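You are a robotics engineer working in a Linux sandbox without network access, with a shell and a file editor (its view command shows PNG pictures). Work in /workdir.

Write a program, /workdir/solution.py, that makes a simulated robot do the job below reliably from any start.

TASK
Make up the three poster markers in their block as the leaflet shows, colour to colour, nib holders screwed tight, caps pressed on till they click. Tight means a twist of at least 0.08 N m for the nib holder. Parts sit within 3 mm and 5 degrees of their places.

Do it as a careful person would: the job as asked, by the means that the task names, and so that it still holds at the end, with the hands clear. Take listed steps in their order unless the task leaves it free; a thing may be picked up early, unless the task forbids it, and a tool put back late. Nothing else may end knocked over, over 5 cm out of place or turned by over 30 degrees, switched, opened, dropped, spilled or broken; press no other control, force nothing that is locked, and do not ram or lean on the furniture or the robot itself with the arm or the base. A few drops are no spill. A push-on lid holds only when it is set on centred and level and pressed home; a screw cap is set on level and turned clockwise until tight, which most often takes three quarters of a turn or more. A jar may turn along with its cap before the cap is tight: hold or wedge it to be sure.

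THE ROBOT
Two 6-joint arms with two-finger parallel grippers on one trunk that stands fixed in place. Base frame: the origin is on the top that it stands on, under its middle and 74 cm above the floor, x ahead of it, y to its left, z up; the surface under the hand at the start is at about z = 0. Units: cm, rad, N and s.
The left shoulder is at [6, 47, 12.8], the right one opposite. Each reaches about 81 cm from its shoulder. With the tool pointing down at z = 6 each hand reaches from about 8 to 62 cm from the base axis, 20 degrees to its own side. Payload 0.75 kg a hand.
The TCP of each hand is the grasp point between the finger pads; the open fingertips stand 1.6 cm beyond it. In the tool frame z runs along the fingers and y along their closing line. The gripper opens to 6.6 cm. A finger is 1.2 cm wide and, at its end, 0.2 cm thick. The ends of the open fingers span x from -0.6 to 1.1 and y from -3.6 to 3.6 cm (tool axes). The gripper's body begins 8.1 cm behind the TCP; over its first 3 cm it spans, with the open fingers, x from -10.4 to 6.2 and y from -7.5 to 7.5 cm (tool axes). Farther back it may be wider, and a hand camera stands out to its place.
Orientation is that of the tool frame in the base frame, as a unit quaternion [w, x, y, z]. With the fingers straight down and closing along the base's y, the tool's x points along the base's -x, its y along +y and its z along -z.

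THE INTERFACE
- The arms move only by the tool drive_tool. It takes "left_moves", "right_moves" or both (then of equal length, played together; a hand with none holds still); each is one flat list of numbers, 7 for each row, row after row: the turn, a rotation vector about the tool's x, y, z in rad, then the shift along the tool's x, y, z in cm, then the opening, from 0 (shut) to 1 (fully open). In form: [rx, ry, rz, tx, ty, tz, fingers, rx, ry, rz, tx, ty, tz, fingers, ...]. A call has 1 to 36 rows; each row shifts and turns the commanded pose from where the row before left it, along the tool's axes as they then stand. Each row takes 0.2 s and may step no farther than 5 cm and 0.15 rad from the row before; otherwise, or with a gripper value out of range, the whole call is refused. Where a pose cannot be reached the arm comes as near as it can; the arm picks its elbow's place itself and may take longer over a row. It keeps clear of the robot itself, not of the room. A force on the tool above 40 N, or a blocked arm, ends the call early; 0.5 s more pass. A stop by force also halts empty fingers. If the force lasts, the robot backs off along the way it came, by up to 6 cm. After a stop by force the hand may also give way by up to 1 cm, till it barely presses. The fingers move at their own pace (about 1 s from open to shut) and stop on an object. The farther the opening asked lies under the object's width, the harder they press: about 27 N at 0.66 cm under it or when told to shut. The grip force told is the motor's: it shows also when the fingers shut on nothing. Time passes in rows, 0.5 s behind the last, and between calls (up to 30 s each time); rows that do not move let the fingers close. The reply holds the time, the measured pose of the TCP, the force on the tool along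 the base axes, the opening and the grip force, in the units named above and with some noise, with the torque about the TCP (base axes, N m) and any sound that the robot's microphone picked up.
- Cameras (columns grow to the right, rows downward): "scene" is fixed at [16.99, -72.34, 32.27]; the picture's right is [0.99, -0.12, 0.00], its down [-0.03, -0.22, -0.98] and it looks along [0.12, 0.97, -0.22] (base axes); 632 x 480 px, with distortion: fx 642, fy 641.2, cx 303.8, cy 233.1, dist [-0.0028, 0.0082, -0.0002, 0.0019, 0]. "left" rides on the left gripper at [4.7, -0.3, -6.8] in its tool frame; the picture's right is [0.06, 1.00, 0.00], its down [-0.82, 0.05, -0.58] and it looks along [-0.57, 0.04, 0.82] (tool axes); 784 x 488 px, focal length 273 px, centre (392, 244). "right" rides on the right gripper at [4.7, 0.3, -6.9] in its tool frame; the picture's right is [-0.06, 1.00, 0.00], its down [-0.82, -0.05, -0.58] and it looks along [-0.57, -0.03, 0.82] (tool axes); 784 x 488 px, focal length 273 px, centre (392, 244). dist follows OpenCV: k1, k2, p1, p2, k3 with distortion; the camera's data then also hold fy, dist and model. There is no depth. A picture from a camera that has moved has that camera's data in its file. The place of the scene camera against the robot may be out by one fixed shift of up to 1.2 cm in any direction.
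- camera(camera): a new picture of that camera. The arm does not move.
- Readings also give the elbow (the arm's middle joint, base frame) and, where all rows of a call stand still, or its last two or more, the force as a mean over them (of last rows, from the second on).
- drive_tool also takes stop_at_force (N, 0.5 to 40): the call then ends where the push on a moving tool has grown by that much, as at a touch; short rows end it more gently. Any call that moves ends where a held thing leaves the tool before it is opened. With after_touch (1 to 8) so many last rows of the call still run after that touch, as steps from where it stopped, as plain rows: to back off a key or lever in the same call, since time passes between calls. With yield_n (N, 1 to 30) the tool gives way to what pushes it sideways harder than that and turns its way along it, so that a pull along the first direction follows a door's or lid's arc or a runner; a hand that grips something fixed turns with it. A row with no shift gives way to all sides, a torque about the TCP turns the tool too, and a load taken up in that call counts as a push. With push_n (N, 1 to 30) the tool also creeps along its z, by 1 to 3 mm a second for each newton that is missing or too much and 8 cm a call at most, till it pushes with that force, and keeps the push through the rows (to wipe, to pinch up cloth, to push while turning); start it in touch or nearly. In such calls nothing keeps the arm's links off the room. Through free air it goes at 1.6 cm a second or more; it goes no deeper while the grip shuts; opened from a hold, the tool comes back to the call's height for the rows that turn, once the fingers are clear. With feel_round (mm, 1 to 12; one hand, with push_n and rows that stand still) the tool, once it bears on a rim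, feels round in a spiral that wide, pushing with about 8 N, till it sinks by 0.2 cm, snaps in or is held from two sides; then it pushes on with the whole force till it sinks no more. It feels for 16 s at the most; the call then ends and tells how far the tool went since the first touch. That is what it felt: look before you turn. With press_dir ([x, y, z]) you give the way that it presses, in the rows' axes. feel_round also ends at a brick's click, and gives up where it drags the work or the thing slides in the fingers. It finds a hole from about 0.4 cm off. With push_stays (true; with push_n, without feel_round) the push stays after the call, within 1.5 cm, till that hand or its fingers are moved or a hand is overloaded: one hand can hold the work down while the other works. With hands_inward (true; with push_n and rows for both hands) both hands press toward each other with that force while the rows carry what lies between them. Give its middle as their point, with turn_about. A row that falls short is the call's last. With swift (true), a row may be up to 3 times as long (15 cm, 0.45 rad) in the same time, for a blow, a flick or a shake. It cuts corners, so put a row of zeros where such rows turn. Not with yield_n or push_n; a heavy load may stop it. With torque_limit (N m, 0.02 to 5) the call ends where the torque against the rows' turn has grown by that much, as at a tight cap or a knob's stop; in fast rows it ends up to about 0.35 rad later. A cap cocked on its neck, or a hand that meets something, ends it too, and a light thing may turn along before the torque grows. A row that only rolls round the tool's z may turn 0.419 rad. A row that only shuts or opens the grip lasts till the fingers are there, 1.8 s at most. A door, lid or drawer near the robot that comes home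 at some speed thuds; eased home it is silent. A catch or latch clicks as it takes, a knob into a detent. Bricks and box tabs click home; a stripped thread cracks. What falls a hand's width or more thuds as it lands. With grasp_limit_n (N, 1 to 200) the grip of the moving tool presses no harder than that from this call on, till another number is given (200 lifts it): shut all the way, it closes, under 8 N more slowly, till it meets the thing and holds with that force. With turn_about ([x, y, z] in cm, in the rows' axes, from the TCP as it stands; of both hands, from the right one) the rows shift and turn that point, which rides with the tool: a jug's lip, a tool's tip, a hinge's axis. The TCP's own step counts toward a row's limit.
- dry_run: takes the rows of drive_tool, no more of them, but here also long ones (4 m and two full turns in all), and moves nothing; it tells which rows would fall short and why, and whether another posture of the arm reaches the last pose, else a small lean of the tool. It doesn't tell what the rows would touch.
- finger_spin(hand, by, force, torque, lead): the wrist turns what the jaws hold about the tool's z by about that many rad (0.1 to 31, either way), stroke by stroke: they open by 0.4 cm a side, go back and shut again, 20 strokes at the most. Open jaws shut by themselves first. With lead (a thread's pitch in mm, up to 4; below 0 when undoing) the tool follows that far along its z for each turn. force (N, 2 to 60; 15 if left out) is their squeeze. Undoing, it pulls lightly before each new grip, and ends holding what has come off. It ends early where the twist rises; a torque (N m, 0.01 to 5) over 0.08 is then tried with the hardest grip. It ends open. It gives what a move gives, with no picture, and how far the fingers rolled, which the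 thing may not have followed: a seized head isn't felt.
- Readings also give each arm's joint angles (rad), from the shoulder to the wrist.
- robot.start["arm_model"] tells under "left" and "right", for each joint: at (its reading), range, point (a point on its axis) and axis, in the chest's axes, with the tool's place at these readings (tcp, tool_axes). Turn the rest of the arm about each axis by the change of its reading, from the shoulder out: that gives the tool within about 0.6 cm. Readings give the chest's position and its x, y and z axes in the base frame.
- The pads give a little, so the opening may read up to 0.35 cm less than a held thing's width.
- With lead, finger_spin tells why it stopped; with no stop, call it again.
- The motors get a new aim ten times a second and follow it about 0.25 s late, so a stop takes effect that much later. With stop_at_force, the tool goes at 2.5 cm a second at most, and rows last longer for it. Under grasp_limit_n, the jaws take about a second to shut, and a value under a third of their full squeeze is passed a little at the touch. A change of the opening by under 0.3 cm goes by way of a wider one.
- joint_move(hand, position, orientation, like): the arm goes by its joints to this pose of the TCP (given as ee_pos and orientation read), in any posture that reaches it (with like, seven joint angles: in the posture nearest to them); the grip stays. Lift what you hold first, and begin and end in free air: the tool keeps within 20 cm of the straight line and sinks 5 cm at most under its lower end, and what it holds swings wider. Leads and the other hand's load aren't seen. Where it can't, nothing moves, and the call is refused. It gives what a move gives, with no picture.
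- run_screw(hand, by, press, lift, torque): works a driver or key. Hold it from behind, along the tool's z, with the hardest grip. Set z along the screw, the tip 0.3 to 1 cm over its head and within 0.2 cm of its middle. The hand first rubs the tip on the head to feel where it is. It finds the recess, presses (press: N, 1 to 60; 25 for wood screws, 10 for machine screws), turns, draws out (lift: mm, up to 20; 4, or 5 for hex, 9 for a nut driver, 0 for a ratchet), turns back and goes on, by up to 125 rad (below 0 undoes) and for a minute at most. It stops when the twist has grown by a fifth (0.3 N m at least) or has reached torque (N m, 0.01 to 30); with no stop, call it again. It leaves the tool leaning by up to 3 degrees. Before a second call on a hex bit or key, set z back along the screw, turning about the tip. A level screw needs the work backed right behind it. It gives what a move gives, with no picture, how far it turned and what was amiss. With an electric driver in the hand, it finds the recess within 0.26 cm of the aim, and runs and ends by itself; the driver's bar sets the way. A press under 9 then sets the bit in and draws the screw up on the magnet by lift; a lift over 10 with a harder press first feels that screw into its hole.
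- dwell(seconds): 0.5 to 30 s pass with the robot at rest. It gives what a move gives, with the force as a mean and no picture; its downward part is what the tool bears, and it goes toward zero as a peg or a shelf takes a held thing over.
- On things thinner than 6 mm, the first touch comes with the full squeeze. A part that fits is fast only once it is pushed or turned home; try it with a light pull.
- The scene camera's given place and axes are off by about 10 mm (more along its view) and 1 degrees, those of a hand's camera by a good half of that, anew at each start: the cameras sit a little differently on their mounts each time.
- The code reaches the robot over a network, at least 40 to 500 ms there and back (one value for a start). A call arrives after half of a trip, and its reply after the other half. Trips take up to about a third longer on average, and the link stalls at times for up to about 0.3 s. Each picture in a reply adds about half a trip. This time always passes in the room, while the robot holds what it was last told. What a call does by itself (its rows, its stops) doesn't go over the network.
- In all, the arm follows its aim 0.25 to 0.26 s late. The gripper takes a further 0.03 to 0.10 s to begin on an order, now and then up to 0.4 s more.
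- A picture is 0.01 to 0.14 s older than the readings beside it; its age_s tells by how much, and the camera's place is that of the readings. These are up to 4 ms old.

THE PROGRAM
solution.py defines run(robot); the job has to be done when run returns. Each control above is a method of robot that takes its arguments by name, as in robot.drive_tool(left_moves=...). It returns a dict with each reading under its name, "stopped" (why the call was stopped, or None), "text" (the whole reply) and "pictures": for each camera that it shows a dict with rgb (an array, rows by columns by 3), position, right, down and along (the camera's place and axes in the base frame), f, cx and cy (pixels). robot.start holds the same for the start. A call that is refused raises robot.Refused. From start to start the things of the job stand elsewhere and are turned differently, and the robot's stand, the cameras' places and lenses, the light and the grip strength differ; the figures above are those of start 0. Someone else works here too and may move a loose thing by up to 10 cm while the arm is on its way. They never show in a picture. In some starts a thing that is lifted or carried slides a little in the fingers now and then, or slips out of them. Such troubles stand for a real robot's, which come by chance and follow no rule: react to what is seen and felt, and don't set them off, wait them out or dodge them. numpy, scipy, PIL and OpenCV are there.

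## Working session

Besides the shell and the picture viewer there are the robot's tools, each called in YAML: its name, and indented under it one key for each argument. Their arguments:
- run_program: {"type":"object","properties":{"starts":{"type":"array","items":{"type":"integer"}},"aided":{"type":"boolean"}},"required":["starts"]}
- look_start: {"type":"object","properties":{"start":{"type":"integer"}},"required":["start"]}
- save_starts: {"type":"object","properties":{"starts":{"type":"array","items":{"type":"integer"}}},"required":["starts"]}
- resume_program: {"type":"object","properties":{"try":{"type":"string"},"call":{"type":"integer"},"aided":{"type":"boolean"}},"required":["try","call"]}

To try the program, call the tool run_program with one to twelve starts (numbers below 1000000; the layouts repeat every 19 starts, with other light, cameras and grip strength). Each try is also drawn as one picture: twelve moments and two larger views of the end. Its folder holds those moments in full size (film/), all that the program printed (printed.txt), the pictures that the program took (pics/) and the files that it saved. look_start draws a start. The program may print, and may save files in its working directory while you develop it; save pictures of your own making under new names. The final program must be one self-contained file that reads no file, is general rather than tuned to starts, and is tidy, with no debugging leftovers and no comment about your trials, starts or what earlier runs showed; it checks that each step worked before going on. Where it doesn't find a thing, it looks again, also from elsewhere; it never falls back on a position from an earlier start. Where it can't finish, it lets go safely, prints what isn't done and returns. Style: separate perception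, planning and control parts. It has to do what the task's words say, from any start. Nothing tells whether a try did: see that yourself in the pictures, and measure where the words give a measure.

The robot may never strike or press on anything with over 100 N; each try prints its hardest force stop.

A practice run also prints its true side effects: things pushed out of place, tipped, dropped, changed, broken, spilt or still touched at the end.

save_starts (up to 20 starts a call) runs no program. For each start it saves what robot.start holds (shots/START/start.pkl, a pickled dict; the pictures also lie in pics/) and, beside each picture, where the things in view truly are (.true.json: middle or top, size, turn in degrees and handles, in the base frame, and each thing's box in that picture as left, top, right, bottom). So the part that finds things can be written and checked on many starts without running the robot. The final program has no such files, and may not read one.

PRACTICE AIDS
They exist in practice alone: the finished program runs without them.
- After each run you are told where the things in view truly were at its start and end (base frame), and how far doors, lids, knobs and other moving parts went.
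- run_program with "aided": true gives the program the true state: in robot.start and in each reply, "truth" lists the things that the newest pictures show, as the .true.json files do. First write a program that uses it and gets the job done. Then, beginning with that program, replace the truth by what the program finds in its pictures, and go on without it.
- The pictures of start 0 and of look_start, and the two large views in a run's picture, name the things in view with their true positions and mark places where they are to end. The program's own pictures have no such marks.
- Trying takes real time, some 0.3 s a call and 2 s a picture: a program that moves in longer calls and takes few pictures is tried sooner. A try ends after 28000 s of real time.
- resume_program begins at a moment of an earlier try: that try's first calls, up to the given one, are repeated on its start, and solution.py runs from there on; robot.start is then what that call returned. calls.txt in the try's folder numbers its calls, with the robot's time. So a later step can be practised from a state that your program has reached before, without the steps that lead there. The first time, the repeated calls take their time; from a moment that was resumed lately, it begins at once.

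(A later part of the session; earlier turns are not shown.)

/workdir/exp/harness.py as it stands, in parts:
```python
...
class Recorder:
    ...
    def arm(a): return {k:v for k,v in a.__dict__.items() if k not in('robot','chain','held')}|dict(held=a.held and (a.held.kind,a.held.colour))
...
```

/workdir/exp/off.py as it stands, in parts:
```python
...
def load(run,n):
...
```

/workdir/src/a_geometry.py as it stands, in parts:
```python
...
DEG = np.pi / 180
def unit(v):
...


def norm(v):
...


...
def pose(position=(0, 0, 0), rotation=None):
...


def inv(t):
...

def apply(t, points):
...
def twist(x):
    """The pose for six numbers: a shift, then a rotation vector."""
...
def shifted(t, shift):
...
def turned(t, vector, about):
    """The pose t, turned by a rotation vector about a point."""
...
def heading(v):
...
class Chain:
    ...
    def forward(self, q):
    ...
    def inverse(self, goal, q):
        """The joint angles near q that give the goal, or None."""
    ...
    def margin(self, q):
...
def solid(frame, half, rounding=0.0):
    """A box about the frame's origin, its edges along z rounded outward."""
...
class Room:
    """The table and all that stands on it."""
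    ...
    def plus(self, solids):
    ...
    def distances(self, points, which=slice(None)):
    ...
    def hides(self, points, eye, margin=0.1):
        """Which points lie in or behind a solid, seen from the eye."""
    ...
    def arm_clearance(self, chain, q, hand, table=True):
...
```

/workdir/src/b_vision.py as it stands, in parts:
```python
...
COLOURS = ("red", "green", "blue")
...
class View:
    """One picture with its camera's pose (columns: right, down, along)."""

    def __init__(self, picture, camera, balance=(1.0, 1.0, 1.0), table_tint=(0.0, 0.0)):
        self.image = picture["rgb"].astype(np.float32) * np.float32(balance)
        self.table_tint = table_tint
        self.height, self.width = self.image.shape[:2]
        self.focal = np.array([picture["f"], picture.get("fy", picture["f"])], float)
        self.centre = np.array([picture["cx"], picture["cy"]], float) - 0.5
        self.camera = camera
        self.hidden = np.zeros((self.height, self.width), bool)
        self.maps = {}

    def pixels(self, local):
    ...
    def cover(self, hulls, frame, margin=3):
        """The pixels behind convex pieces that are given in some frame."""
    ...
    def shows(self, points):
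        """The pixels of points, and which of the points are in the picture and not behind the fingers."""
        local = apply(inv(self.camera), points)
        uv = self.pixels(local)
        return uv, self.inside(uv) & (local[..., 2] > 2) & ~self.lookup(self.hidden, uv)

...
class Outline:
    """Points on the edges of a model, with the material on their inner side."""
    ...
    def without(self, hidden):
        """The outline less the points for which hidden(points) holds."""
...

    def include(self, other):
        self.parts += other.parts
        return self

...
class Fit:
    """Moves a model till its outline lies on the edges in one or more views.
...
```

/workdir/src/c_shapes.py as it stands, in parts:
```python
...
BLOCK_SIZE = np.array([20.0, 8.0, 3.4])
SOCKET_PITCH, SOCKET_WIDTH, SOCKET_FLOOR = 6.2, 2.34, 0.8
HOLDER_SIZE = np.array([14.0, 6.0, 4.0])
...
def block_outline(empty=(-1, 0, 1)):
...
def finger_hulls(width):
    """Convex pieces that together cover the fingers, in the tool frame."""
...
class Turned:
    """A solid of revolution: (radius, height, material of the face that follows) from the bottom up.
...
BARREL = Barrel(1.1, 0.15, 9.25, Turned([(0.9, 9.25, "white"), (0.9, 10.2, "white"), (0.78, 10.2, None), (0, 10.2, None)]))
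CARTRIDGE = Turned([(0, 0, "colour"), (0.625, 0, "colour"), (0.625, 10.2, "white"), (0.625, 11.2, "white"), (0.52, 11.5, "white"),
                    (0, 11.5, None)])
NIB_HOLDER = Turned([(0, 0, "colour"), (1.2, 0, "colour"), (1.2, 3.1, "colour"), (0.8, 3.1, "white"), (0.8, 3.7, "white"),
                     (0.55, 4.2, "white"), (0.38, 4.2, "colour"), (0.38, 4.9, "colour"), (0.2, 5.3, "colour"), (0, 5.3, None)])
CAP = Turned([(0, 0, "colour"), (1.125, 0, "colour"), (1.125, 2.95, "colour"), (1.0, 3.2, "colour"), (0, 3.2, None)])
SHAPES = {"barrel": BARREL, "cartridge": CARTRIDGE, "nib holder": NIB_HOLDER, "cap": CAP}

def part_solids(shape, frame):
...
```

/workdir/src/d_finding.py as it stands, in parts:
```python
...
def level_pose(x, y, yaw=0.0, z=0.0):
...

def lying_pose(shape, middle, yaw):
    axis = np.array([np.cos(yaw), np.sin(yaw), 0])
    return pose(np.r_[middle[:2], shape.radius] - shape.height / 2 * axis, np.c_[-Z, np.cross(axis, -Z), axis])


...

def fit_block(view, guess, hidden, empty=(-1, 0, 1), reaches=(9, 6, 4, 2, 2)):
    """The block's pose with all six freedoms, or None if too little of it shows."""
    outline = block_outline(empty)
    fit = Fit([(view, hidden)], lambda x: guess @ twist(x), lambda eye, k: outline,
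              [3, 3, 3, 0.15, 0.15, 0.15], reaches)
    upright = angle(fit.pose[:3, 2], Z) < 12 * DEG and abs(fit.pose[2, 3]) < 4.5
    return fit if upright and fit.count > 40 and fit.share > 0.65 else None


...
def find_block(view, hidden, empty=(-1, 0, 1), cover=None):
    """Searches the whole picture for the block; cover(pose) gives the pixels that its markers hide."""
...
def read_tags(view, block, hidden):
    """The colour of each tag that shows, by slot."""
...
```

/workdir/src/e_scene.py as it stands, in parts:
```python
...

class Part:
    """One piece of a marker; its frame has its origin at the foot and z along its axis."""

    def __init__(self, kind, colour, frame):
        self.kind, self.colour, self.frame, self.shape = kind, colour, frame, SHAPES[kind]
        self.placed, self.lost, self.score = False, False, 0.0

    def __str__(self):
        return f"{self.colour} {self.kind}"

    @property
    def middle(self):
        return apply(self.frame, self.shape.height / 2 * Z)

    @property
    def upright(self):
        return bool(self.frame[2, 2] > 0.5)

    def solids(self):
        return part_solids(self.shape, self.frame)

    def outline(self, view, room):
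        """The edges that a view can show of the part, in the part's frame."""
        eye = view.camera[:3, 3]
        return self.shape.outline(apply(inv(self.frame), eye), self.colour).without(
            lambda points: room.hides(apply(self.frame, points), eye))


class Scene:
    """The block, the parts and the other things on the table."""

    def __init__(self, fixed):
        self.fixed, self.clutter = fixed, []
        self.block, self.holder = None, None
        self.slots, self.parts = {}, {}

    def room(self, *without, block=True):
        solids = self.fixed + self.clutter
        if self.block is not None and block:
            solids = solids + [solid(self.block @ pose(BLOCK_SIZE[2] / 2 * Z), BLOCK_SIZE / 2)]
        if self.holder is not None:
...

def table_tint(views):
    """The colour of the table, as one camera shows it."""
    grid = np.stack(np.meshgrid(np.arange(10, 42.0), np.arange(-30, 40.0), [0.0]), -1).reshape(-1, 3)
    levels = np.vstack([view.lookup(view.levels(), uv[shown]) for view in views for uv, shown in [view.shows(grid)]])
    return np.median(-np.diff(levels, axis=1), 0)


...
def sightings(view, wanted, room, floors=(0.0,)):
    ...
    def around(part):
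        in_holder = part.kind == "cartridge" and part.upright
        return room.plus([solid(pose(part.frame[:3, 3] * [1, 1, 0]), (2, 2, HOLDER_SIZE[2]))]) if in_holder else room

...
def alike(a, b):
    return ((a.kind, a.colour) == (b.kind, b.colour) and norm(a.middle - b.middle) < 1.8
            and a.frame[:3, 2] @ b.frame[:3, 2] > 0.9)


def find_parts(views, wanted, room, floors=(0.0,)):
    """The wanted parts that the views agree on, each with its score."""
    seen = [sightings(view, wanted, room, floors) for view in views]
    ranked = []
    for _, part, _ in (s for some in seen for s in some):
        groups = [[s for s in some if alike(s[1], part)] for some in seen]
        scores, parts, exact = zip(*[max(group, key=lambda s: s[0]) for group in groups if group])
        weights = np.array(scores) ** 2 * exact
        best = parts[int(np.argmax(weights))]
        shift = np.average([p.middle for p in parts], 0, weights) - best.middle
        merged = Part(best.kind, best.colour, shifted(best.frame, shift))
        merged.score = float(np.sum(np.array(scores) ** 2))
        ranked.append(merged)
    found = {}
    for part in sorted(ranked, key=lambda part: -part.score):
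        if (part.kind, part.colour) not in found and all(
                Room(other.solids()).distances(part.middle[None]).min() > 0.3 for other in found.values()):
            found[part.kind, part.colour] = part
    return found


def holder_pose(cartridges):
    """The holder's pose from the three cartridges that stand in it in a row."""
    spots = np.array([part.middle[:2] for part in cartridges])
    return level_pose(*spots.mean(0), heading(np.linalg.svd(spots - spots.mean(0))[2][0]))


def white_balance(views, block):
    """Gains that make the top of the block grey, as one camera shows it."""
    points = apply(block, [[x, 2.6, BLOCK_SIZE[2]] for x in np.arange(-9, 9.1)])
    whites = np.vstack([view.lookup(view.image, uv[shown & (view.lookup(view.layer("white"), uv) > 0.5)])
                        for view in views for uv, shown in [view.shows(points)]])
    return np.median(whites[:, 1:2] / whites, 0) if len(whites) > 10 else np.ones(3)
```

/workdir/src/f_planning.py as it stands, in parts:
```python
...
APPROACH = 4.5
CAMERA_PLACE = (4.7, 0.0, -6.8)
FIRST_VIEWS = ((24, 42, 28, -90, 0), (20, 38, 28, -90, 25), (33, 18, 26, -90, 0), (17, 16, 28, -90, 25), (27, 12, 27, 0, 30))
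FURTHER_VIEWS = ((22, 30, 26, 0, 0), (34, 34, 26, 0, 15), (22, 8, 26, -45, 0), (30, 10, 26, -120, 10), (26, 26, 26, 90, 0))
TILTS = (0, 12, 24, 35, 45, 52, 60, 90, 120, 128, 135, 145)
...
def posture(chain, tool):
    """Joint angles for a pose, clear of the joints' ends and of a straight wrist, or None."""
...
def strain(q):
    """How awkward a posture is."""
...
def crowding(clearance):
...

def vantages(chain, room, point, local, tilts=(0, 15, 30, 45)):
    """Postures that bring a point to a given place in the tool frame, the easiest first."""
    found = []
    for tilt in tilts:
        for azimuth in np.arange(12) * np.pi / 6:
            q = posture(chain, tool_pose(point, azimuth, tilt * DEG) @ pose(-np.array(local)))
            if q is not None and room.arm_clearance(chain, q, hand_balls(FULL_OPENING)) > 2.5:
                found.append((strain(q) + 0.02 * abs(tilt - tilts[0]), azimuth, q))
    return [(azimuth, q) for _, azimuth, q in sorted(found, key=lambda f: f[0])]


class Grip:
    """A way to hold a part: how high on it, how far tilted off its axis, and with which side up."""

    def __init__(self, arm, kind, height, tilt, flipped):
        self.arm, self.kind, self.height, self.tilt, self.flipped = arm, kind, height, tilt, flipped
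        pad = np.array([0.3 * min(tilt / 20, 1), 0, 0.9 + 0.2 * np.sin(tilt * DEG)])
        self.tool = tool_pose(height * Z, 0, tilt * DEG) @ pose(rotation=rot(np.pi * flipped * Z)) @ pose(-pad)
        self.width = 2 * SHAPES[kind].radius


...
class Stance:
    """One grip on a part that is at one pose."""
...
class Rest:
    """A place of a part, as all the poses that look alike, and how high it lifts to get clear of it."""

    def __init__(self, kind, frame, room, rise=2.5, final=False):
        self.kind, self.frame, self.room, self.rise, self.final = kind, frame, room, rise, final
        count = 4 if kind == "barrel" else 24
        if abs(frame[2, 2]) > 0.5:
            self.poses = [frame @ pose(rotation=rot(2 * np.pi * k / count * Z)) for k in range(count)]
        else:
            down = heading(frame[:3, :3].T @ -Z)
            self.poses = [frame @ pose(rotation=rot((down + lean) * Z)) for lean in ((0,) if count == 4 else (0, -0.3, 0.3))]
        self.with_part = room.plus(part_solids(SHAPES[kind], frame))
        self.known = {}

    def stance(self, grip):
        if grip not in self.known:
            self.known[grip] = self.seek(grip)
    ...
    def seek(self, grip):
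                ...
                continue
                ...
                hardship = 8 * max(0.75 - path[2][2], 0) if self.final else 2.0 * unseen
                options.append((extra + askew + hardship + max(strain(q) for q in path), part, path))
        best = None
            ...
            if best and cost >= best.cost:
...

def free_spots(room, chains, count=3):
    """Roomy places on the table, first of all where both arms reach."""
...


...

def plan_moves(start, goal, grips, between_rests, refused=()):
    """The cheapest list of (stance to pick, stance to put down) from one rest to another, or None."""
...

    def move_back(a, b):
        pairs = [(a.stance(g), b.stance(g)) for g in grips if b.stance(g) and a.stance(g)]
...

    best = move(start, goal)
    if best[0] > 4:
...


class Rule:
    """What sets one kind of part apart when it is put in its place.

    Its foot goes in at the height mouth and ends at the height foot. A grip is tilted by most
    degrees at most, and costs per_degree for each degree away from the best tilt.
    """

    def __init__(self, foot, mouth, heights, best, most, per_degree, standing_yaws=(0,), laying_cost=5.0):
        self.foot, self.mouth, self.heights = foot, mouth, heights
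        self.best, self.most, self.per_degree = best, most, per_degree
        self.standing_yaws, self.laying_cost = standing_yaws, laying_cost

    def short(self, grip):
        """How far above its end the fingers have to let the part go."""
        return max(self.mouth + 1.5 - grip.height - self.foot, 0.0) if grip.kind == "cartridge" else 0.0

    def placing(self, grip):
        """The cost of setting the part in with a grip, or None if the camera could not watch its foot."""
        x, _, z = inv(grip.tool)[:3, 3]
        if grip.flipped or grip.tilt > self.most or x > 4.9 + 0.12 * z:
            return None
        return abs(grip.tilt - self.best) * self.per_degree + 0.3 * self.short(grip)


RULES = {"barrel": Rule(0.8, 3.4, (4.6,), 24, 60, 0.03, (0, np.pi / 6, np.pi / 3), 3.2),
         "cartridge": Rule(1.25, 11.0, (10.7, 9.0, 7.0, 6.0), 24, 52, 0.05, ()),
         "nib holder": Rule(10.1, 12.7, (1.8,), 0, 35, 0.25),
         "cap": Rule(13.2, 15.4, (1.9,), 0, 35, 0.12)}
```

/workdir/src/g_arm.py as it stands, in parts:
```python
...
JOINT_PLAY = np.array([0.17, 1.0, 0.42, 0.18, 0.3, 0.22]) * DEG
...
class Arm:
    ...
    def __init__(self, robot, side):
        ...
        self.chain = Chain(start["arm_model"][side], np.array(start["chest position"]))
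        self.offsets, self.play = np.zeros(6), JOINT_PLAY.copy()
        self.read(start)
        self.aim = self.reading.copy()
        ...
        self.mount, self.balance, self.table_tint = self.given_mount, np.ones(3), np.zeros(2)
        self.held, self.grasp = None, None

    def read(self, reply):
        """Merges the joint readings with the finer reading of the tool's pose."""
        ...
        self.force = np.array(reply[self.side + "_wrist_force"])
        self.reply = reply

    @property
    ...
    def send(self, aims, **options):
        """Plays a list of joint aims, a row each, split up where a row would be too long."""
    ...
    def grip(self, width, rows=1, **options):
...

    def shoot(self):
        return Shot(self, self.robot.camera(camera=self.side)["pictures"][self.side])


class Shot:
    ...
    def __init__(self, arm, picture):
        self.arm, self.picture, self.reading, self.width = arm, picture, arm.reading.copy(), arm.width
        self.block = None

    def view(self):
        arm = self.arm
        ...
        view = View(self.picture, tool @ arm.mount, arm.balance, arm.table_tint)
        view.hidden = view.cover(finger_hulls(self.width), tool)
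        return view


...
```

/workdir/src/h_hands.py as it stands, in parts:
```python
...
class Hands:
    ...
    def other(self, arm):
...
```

```bash
cd /workdir && cp -r src src_ctx4 && ./py - <<'EOF'
import re
def sub(path, old, new, count=1):
    s=open(path).read()
    assert old in s, (path, old[:60])
    open(path,'w').write(s.replace(old,new,count))

# vision
sub('src/b_vision.py','''        self.hidden = np.zeros((self.height, self.width), bool)
''','''        self.fingers = self.hidden = np.zeros((self.height, self.width), bool)
''')
sub('src/b_vision.py','''    """One picture with its camera's pose (columns: right, down, along)."""
''','''    """One picture with its camera's pose (columns: right, down, along).

    The mask fingers marks the pixels behind the fingers, hidden also those behind what they hold.
    """
''')
sub('src/b_vision.py','''    def include(self, other):
        self.parts += other.parts
''','''    def include(self, other, lift=0.0):
        self.parts += [(points + lift * Z, *rest) for points, *rest in other.parts]
''')
sub('src/b_vision.py','''not behind the fingers."""
        local''','''not hidden."""
        local''')
# shapes
sub('src/c_shapes.py','''CARTRIDGE = Turned([(0, 0, "colour"), (0.625, 0, "colour"), (0.625, 10.2, "white"), (0.625, 11.2, "white"), (0.52, 11.5, "white"),
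                    (0, 11.5, None)])''','''CARTRIDGE = Turned([(0, 0, "colour"), (0.625, 0, "colour"), (0.625, 9.85, "colour"), (0.625, 10.2, "white"),
                    (0.625, 11.2, "white"), (0.52, 11.5, "white"), (0, 11.5, None)])''')
sub('src/c_shapes.py','(1.125, 2.95, "colour"), (1.0, 3.2, "colour")','(1.125, 3.1, "colour"), (1.05, 3.2, "colour")')
# finding
sub('src/d_finding.py','''def fit_block(view, guess, hidden, empty=(-1, 0, 1), reaches=(9, 6, 4, 2, 2)):
    """The block's pose with all six freedoms, or None if too little of it shows."""
    outline = block_outline(empty)
    fit = Fit([(view, hidden)], lambda x: guess @ twist(x), lambda eye, k: outline,
              [3, 3, 3, 0.15, 0.15, 0.15], reaches)
''','''def fit_block(view, guess, hidden, empty, level=False):
    """The block's pose, free or kept about level on the table; None if too little of it shows."""
    outline = block_outline(empty)
    spread = [1.5, 1.5, 0.12, 0.008, 0.008, 0.1] if level else [3, 3, 3, 0.15, 0.15, 0.15]
    fit = Fit([(view, hidden)], lambda x: guess @ twist(x), lambda eye, k: outline, spread, (20, 14) * level + (9, 6, 4, 2, 2))
''')
sub('src/d_finding.py','''def lying_pose(''','''def levelled(frame):
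    return level_pose(*frame[:2, 3], heading(frame[:3, 0]))


def lying_pose(''')
# scene
s=open('src/e_scene.py').read()
a=s.index('class Part:'); b=s.index('def table_tint')
new='''class Part:
    """One piece of a marker; its frame has its origin at the foot and z along its axis."""

    def __init__(self, kind, colour, frame):
        self.kind, self.colour, self.frame, self.shape = kind, colour, frame, SHAPES[kind]
        self.placed, self.fast, self.turns, self.score = False, False, 0.0, 0.0

    def __str__(self):
        return f"{self.colour} {self.kind}"

    @property
    def key(self):
        return self.kind, self.colour

    @property
    def middle(self):
        return apply(self.frame, self.shape.height / 2 * Z)

    @property
    def upright(self):
        return bool(self.frame[2, 2] > 0.5)

    @property
    def in_holder(self):
        return self.kind == "cartridge" and self.upright and not self.placed

    def at(self, frame):
        return Part(self.kind, self.colour, frame)

    def solids(self):
        return part_solids(self.shape, self.frame)

    def outline(self, view, room):
        """The edges that a view can show of the part, in the part's frame."""
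        eye = view.camera[:3, 3]
        return self.shape.outline(apply(inv(self.frame), eye), self.colour).without(
            lambda points: room.hides(apply(self.frame, points), eye))


class Scene:
    """The block, the parts whose places are known, and the other things on the table."""

    def __init__(self, fixed):
        self.fixed, self.clutter = fixed, []
        self.block, self.holder = None, None
        self.slots, self.parts = {}, {}

    def room(self, *without):
        solids = self.fixed + self.clutter
        for frame, size in ((self.block, BLOCK_SIZE), (self.holder, HOLDER_SIZE)):
            if frame is not None:
                solids = solids + [solid(frame @ pose(size[2] / 2 * Z), size / 2)]
        return Room(solids + [s for part in self.parts.values() if part not in without for s in part.solids()])

    def missing(self):
        return [key for key in ALL_PARTS if key not in self.parts]

    def forget(self, part):
        self.parts.pop(part.key, None)

    def marker(self, colour):
        """The parts of one colour that are in their places, from the barrel up."""
        return [part for kind in SHAPES for part in [self.parts.get((kind, colour))] if part and part.placed]

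    def empty_slots(self):
        return [slot for colour, slot in self.slots.items() if not self.marker(colour)]

    def axis(self, colour):
        """The frame on the table's level whose z is the axis of a marker."""
        return self.block @ pose(self.slots[colour] * SOCKET_PITCH * X)

    def place(self, part, height):
        part.placed, part.frame = True, self.axis(part.colour) @ pose(height * Z)
        self.parts[part.key] = part

    def move_block(self, block):
        self.block = levelled(block)
        for part in self.parts.values():
            if part.placed:
                self.place(part, part.frame[2, 3])

    def behind_markers(self, view, block):
        """The pixels that the markers hide if the block is at this pose."""
        hulls = [apply(part.frame, hull) for part in self.parts.values() if part.placed for hull in part.shape.hulls()]
        return view.cover(hulls, block @ inv(self.block))

    def sight_block(self, view, guess):
        """The fit of the block near a guess, or None if it is not there."""
        hidden = view.hidden | self.behind_markers(view, guess)
        fit = fit_block(view, guess, hidden, self.empty_slots(), level=True)
        return fit if fit and all(self.slots[c] == slot for slot, c in read_tags(view, fit.pose, hidden).items()) else None

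    def seek_block(self, views):
        """Finds the block anew, wherever it stands; tells whether it was found."""
        fits = [self.sight_block(view, self.block) for view in views]
        if not any(fits):
            rough = [find_block(view, view.hidden, self.empty_slots(), lambda at: self.behind_markers(view, at)) for view in views]
            fits = [self.sight_block(view, levelled(fit.pose)) for view, fit in zip(views, rough) if fit]
        if any(fits):
            self.move_block(max(filter(None, fits), key=lambda fit: fit.share * fit.count).pose)
        return any(fits)

    def seek_parts(self, views, held):
        """Finds the loose parts anew, on the table or else on the block or the holder."""
        loose = [part for part in self.parts.values() if not part.placed and part not in held]
        for view in views:
            view.hidden = view.hidden | self.behind_markers(view, self.block)
        holder, self.holder = self.holder, None
        room = self.room(*loose, *held)
        found = find_parts(views, [part.key for part in loose] + self.missing(), room)
        moved = {key: part for key, part in found.items() if part.score > (0.9 if key in self.parts else SURE)
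                 and not (key in self.parts and alike(part, self.parts[key]))}
        self.parts.update(moved)
        self.holder = holder_pose(self.parts.values(), holder) if any(part.in_holder for part in moved.values()) else holder
        if self.missing():
            found = find_parts(views, self.missing(), self.room(*held), (BLOCK_SIZE[2], HOLDER_SIZE[2]))
            self.parts.update({key: part for key, part in found.items() if part.score > SURE and self.borne(part)})

    def borne(self, part):
        """Whether something lies right under a part."""
        return self.room(part).distances(part.middle[None] - (part.shape.height / 2 if part.upright else part.shape.radius) * Z).min() < 0.5


def fit_loose(view, part, room, reaches=(14, 10, 6, 4, 2), stray=(0.8, 0.8, 0.2)):
    """Fits a part that rests on the table or in the holder."""
    frame, middle, outline = part.frame, part.middle, part.outline(view, room)
    lean = 0.025 if part.in_holder else 0.008
    return Fit([(view, view.hidden)], lambda x: shifted(turned(frame, x[3:], middle), x[:3]), lambda eye, k: outline,
               [*stray, lean, lean, 0.15], reaches)


def fit_held(view, part, tool, grasp):
    """Fits a part between the fingers; grasp is its last known pose in the tool frame.

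    A cartridge's foot mirrors its surroundings and its head lies in the shade, so any edge counts there.
    """
    def attempt(outline, reaches, x=None, lean=0.1):
        return Fit([(view, view.fingers)], lambda y: tool @ twist(y) @ grasp, lambda eye, k: outline,
                   [0.3, 0.05, 0.3, 0.04, lean, 0.04], reaches, x)

    eye = apply(inv(tool @ grasp), view.camera[:3, 3])
    coloured = part.shape.outline(eye, part.colour)
    if part.kind != "cartridge":
        return attempt(coloured, (14, 10, 6, 4, 2), lean=0.015 if part.kind == "cap" else 0.1)
    middle = coloured.without(lambda points: np.abs(points[:, 2] - 7.6) > 2.65)
    x = attempt(middle, (20, 14, 10, 6, 4, 2), lean=0.003).x
    ends = part.shape.outline(eye, "any", "any").without(lambda points: np.abs(points[:, 2] - 7.6) < 2.65)
    foot = ends.without(lambda points: points[:, 2] > 0)
    whole = middle.include(ends).include(foot).include(foot)
    fits = [attempt(whole, (3, 2, 2), x + [0, 0, 0, 0, lean, 0]) for lean in np.arange(-4, 5) * 1.2 * DEG]
    return max(fits, key=lambda fit: fit.share - abs(fit.x[4]))


def fit_marker(view, scene, colour, held=None):
    """Fits a marker as far as it is made up; the pose is that of its axis."""
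    axis, top, outline = scene.axis(colour), pose(11 * Z), Outline()
    for part in scene.marker(colour):
        if part.kind != "cartridge":
            outline.include(part.outline(view, scene.room(part, held)), part.frame[2, 3])
    return Fit([(view, view.hidden)], lambda x: axis @ top @ twist(x) @ inv(top), lambda eye, k: outline,
               [0.5, 0.5, 0.1, 0.01, 0.01, 0.04], (16, 12, 8, 5, 3, 2))


'''
s=s[:a]+'''ALL_PARTS = [(kind, colour) for kind in SHAPES for colour in COLOURS]
SURE = 0.5


'''+new+s[b:]
s=s.replace('''        in_holder = part.kind == "cartridge" and part.upright
        return room.plus([solid(pose(part.frame[:3, 3] * [1, 1, 0]), (2, 2, HOLDER_SIZE[2]))]) if in_holder else room''','''        return room.plus([solid(pose(part.frame[:3, 3] * [1, 1, 0]), (2, 2, HOLDER_SIZE[2]))]) if part.in_holder else room''')
s=s.replace('''    return ((a.kind, a.colour) == (b.kind, b.colour) and norm(a.middle - b.middle) < 1.8
            and a.frame[:3, 2] @ b.frame[:3, 2] > 0.9)''','''    return a.key == b.key and norm(a.middle - b.middle) < 1.8 and a.frame[:3, 2] @ b.frame[:3, 2] > 0.9''')
s=s.replace('merged = Part(best.kind, best.colour, shifted(best.frame, shift))','merged = best.at(shifted(best.frame, shift))')
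s=s.replace('''        if (part.kind, part.colour) not in found and all(
                Room(other.solids()).distances(part.middle[None]).min() > 0.3 for other in found.values()):
            found[part.kind, part.colour] = part''','''        if part.key not in found and all(Room(other.solids()).distances(part.middle[None]).min() > 0.3 for other in found.values()):
            found[part.key] = part''')
a=s.index('def holder_pose'); b=s.index('def white_balance')
s=s[:a]+'''def holder_pose(parts, last=None):
    """The holder's pose from the cartridges that stand in it in a row; one alone is taken for its middle."""
    spots = np.array([part.middle[:2] for part in parts if part.in_holder])
    if len(spots) > 1:
        return level_pose(*spots.mean(0), heading(np.linalg.svd(spots - spots.mean(0))[2][0]))
    return pose(np.r_[spots[0], 0], last) if len(spots) else last


'''+s[b:]
open('src/e_scene.py','w').write(s)

# planning
s=open('src/f_planning.py').read()
a=s.index('def vantages'); b=s.index('class Grip:')
s=s[:a]+'''def lookout(chain, room, tool, hand, load, watched):
    """A posture beside a pose from which the camera sees past the load to some points, or None."""
    inward, options = unit((chain.shoulder - tool[:3, 3]) * [1, 1, 0]), []
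    for side in (-2.8, 2.8, -1.5, 1.5):
        for back in (0, 2, 4):
            beside = shifted(tool @ pose(side * Y), back * inward)
            q = posture(chain, beside)
            clear = -1 if q is None else room.arm_clearance(chain, q, hand)
            if clear > 0.2:
                unseen = room.plus(load(beside)).hides(watched, apply(beside, CAMERA_PLACE)).mean()
                options.append((3 * unseen + 0.3 * crowding(clear) + 0.5 * strain(q) + 0.05 * back, q))
    return min(options, key=lambda option: option[0])[1] if options else None


def sweep(chain, q, point, room, hand):
    """Postures that turn the tool clockwise about an upright axis, as far as it is free to both sides of q."""
    tool, halves = chain.forward(q), []
    for way in (1, -1):
        half = [q]
        while True:
            step = chain.inverse(turned(tool, way * len(half) * SWEEP_STEP * Z, point), half[-1])
            if (step is None or chain.margin(step) < 0.12 or min(step[2], step[4]) < 0.2
                    or np.abs(step - half[-1]).max() > 2 * SWEEP_STEP or room.arm_clearance(chain, step, hand) < 0.4):
                break
            half.append(step)
        halves.append(half)
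    return halves[0][::-1] + halves[1][1:]


'''+s[b:]
s=s.replace('''CAMERA_PLACE = (4.7, 0.0, -6.8)
''','''CAMERA_PLACE = (4.7, 0.0, -6.8)
SWEEP_STEP = 0.135
''')
s=s.replace('''    """A place of a part, as all the poses that look alike, and how high it lifts to get clear of it."""

    def __init__(self, kind, frame, room, rise=2.5, final=False):
        self.kind, self.frame, self.room, self.rise, self.final = kind, frame, room, rise, final
''','''    """A place of a part, as all the poses that look alike, and how high it lifts to get clear of it.

    A grip costs more for each time that it is listed as having failed.
    """

    def __init__(self, kind, frame, room, rise=2.5, final=False, failed=()):
        self.kind, self.room, self.rise, self.final, self.failed = kind, room, rise, final, failed
''')
s=s.replace('''                options.append((extra + askew + hardship + max(strain(q) for q in path), part, path))''','''                options.append((extra + askew + hardship + 1.5 * self.failed.count(grip) + max(map(strain, path)), part, path))''')
s=s.replace('''def free_spots(''','''class InHand:
    """The place of a part that is held: there is only the one grip."""

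    def __init__(self, grip, frame):
        self.held = Stance(grip, frame, grip.width, 0.0)

    def stance(self, grip):
        return self.held if grip is self.held.grip else None


def free_spots(''')
a=s.index('def plan_moves'); b=s.index('    best = move(start, goal)')
s=s[:a]+'''def plan_moves(start, goal, grips, between_rests):
    """The cheapest way from one rest to another: its cost and a list of (stance to pick, stance to put down), or None."""
    def move(a, b):
        ends = (b, a) if b is goal and a is not start else (a, b)
        pairs = [(a.stance(g), b.stance(g)) for g in grips if all(end.stance(g) for end in ends)]
        return min(((p.cost + q.cost, [(p, q)]) for p, q in pairs), key=lambda m: m[0], default=(np.inf, None))

'''+s[b:]
s=s.replace('move_back(','move(')
a=s.index('class Rule:')
s=s[:a]+'''class Rule:
    """What sets one kind of part apart when it is put in its place.

    Its foot goes in at the height mouth, rests at the height foot and is fast at the height home. A grip
    is tilted by most degrees at most, and costs per_degree for each degree away from the best tilt.
    """

    def __init__(self, mouth, foot, home, heights, best, most, per_degree, standing_yaws=(0,), laying_cost=5.0):
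        self.mouth, self.foot, self.home, self.heights = mouth, foot, home, heights
        self.best, self.most, self.per_degree = best, most, per_degree
        self.standing_yaws, self.laying_cost = standing_yaws, laying_cost

    def short(self, grip):
        """How far above its end the fingers have to let the part go."""
        return max(self.mouth + 1.5 - grip.height - self.foot, 0.0) if grip.kind == "cartridge" else 0.0

    def placing(self, grip):
        """The cost of setting the part in with a grip, or None if the camera could not watch its foot."""
        x, _, z = inv(grip.tool)[:3, 3]
        if grip.flipped or grip.tilt > self.most or x > 4.9 + 0.12 * z:
            return None
        return abs(grip.tilt - self.best) * self.per_degree + 0.3 * self.short(grip)


RULES = {"barrel": Rule(BLOCK_SIZE[2], SOCKET_FLOOR, SOCKET_FLOOR, (4.6,), 24, 60, 0.03, (0, np.pi / 6, np.pi / 3), 3.2),
         "cartridge": Rule(NECK_TOP, 1.25, 1.25, (10.7, 9.0, 7.0, 6.0), 24, 52, 0.05, ()),
         "nib holder": Rule(12.75, 10.65, 10.05, (1.8,), 0, 52, 0.15),
         "cap": Rule(15.35, 13.3, 13.15, (1.9,), 0, 52, 0.1)}
'''
open('src/f_planning.py','w').write(s)
sub('src/c_shapes.py','''SHAPES = {''','''NECK_TOP = SOCKET_FLOOR + BARREL.height
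SHAPES = {''')
sub('src/e_scene.py','pose(11 * Z)','pose(NECK_TOP * Z)')

# arm
sub('src/g_arm.py','''        self.offsets, self.play = np.zeros(6), JOINT_PLAY.copy()
''','''        self.offsets, self.play, self.heard = np.zeros(6), JOINT_PLAY.copy(), ""
''')
sub('src/g_arm.py','''        self.held, self.grasp = None, None
''','''        self.held, self.grasp, self.hold = None, None, None
''')
sub('src/g_arm.py','''        self.reply = reply
''','''        self.heard += str(reply.get("heard") or "")
        self.reply = reply
''')
sub('src/g_arm.py','''    def shoot(self):''','''    def push(self, force, rows=4, **options):
        """Presses straight down with a force."""
        down = [float(v) for v in self.tool[:3, :3].T @ -Z]
        self.send([self.aim] * rows, push_n=force, press_dir=down, **options)
        self.aim = self.reading.copy()

    def shoot(self):''')
sub('src/g_arm.py','''        self.block = None

    def view''','''        self.load = [apply(arm.grasp, hull) for hull in arm.held.shape.hulls()] if arm.held else []
        self.block = None

    def view''')
sub('src/g_arm.py','''        view.hidden = view.cover(finger_hulls(self.width), tool)
''','''        view.fingers = view.cover(finger_hulls(self.width), tool)
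        view.hidden = view.fingers | view.cover(self.load, tool)
''')
EOF
grep -n "push_n\|feel_round" runs/017_start60/log.txt | cut -c1-420 | head -5
```

```text
(no output)
```

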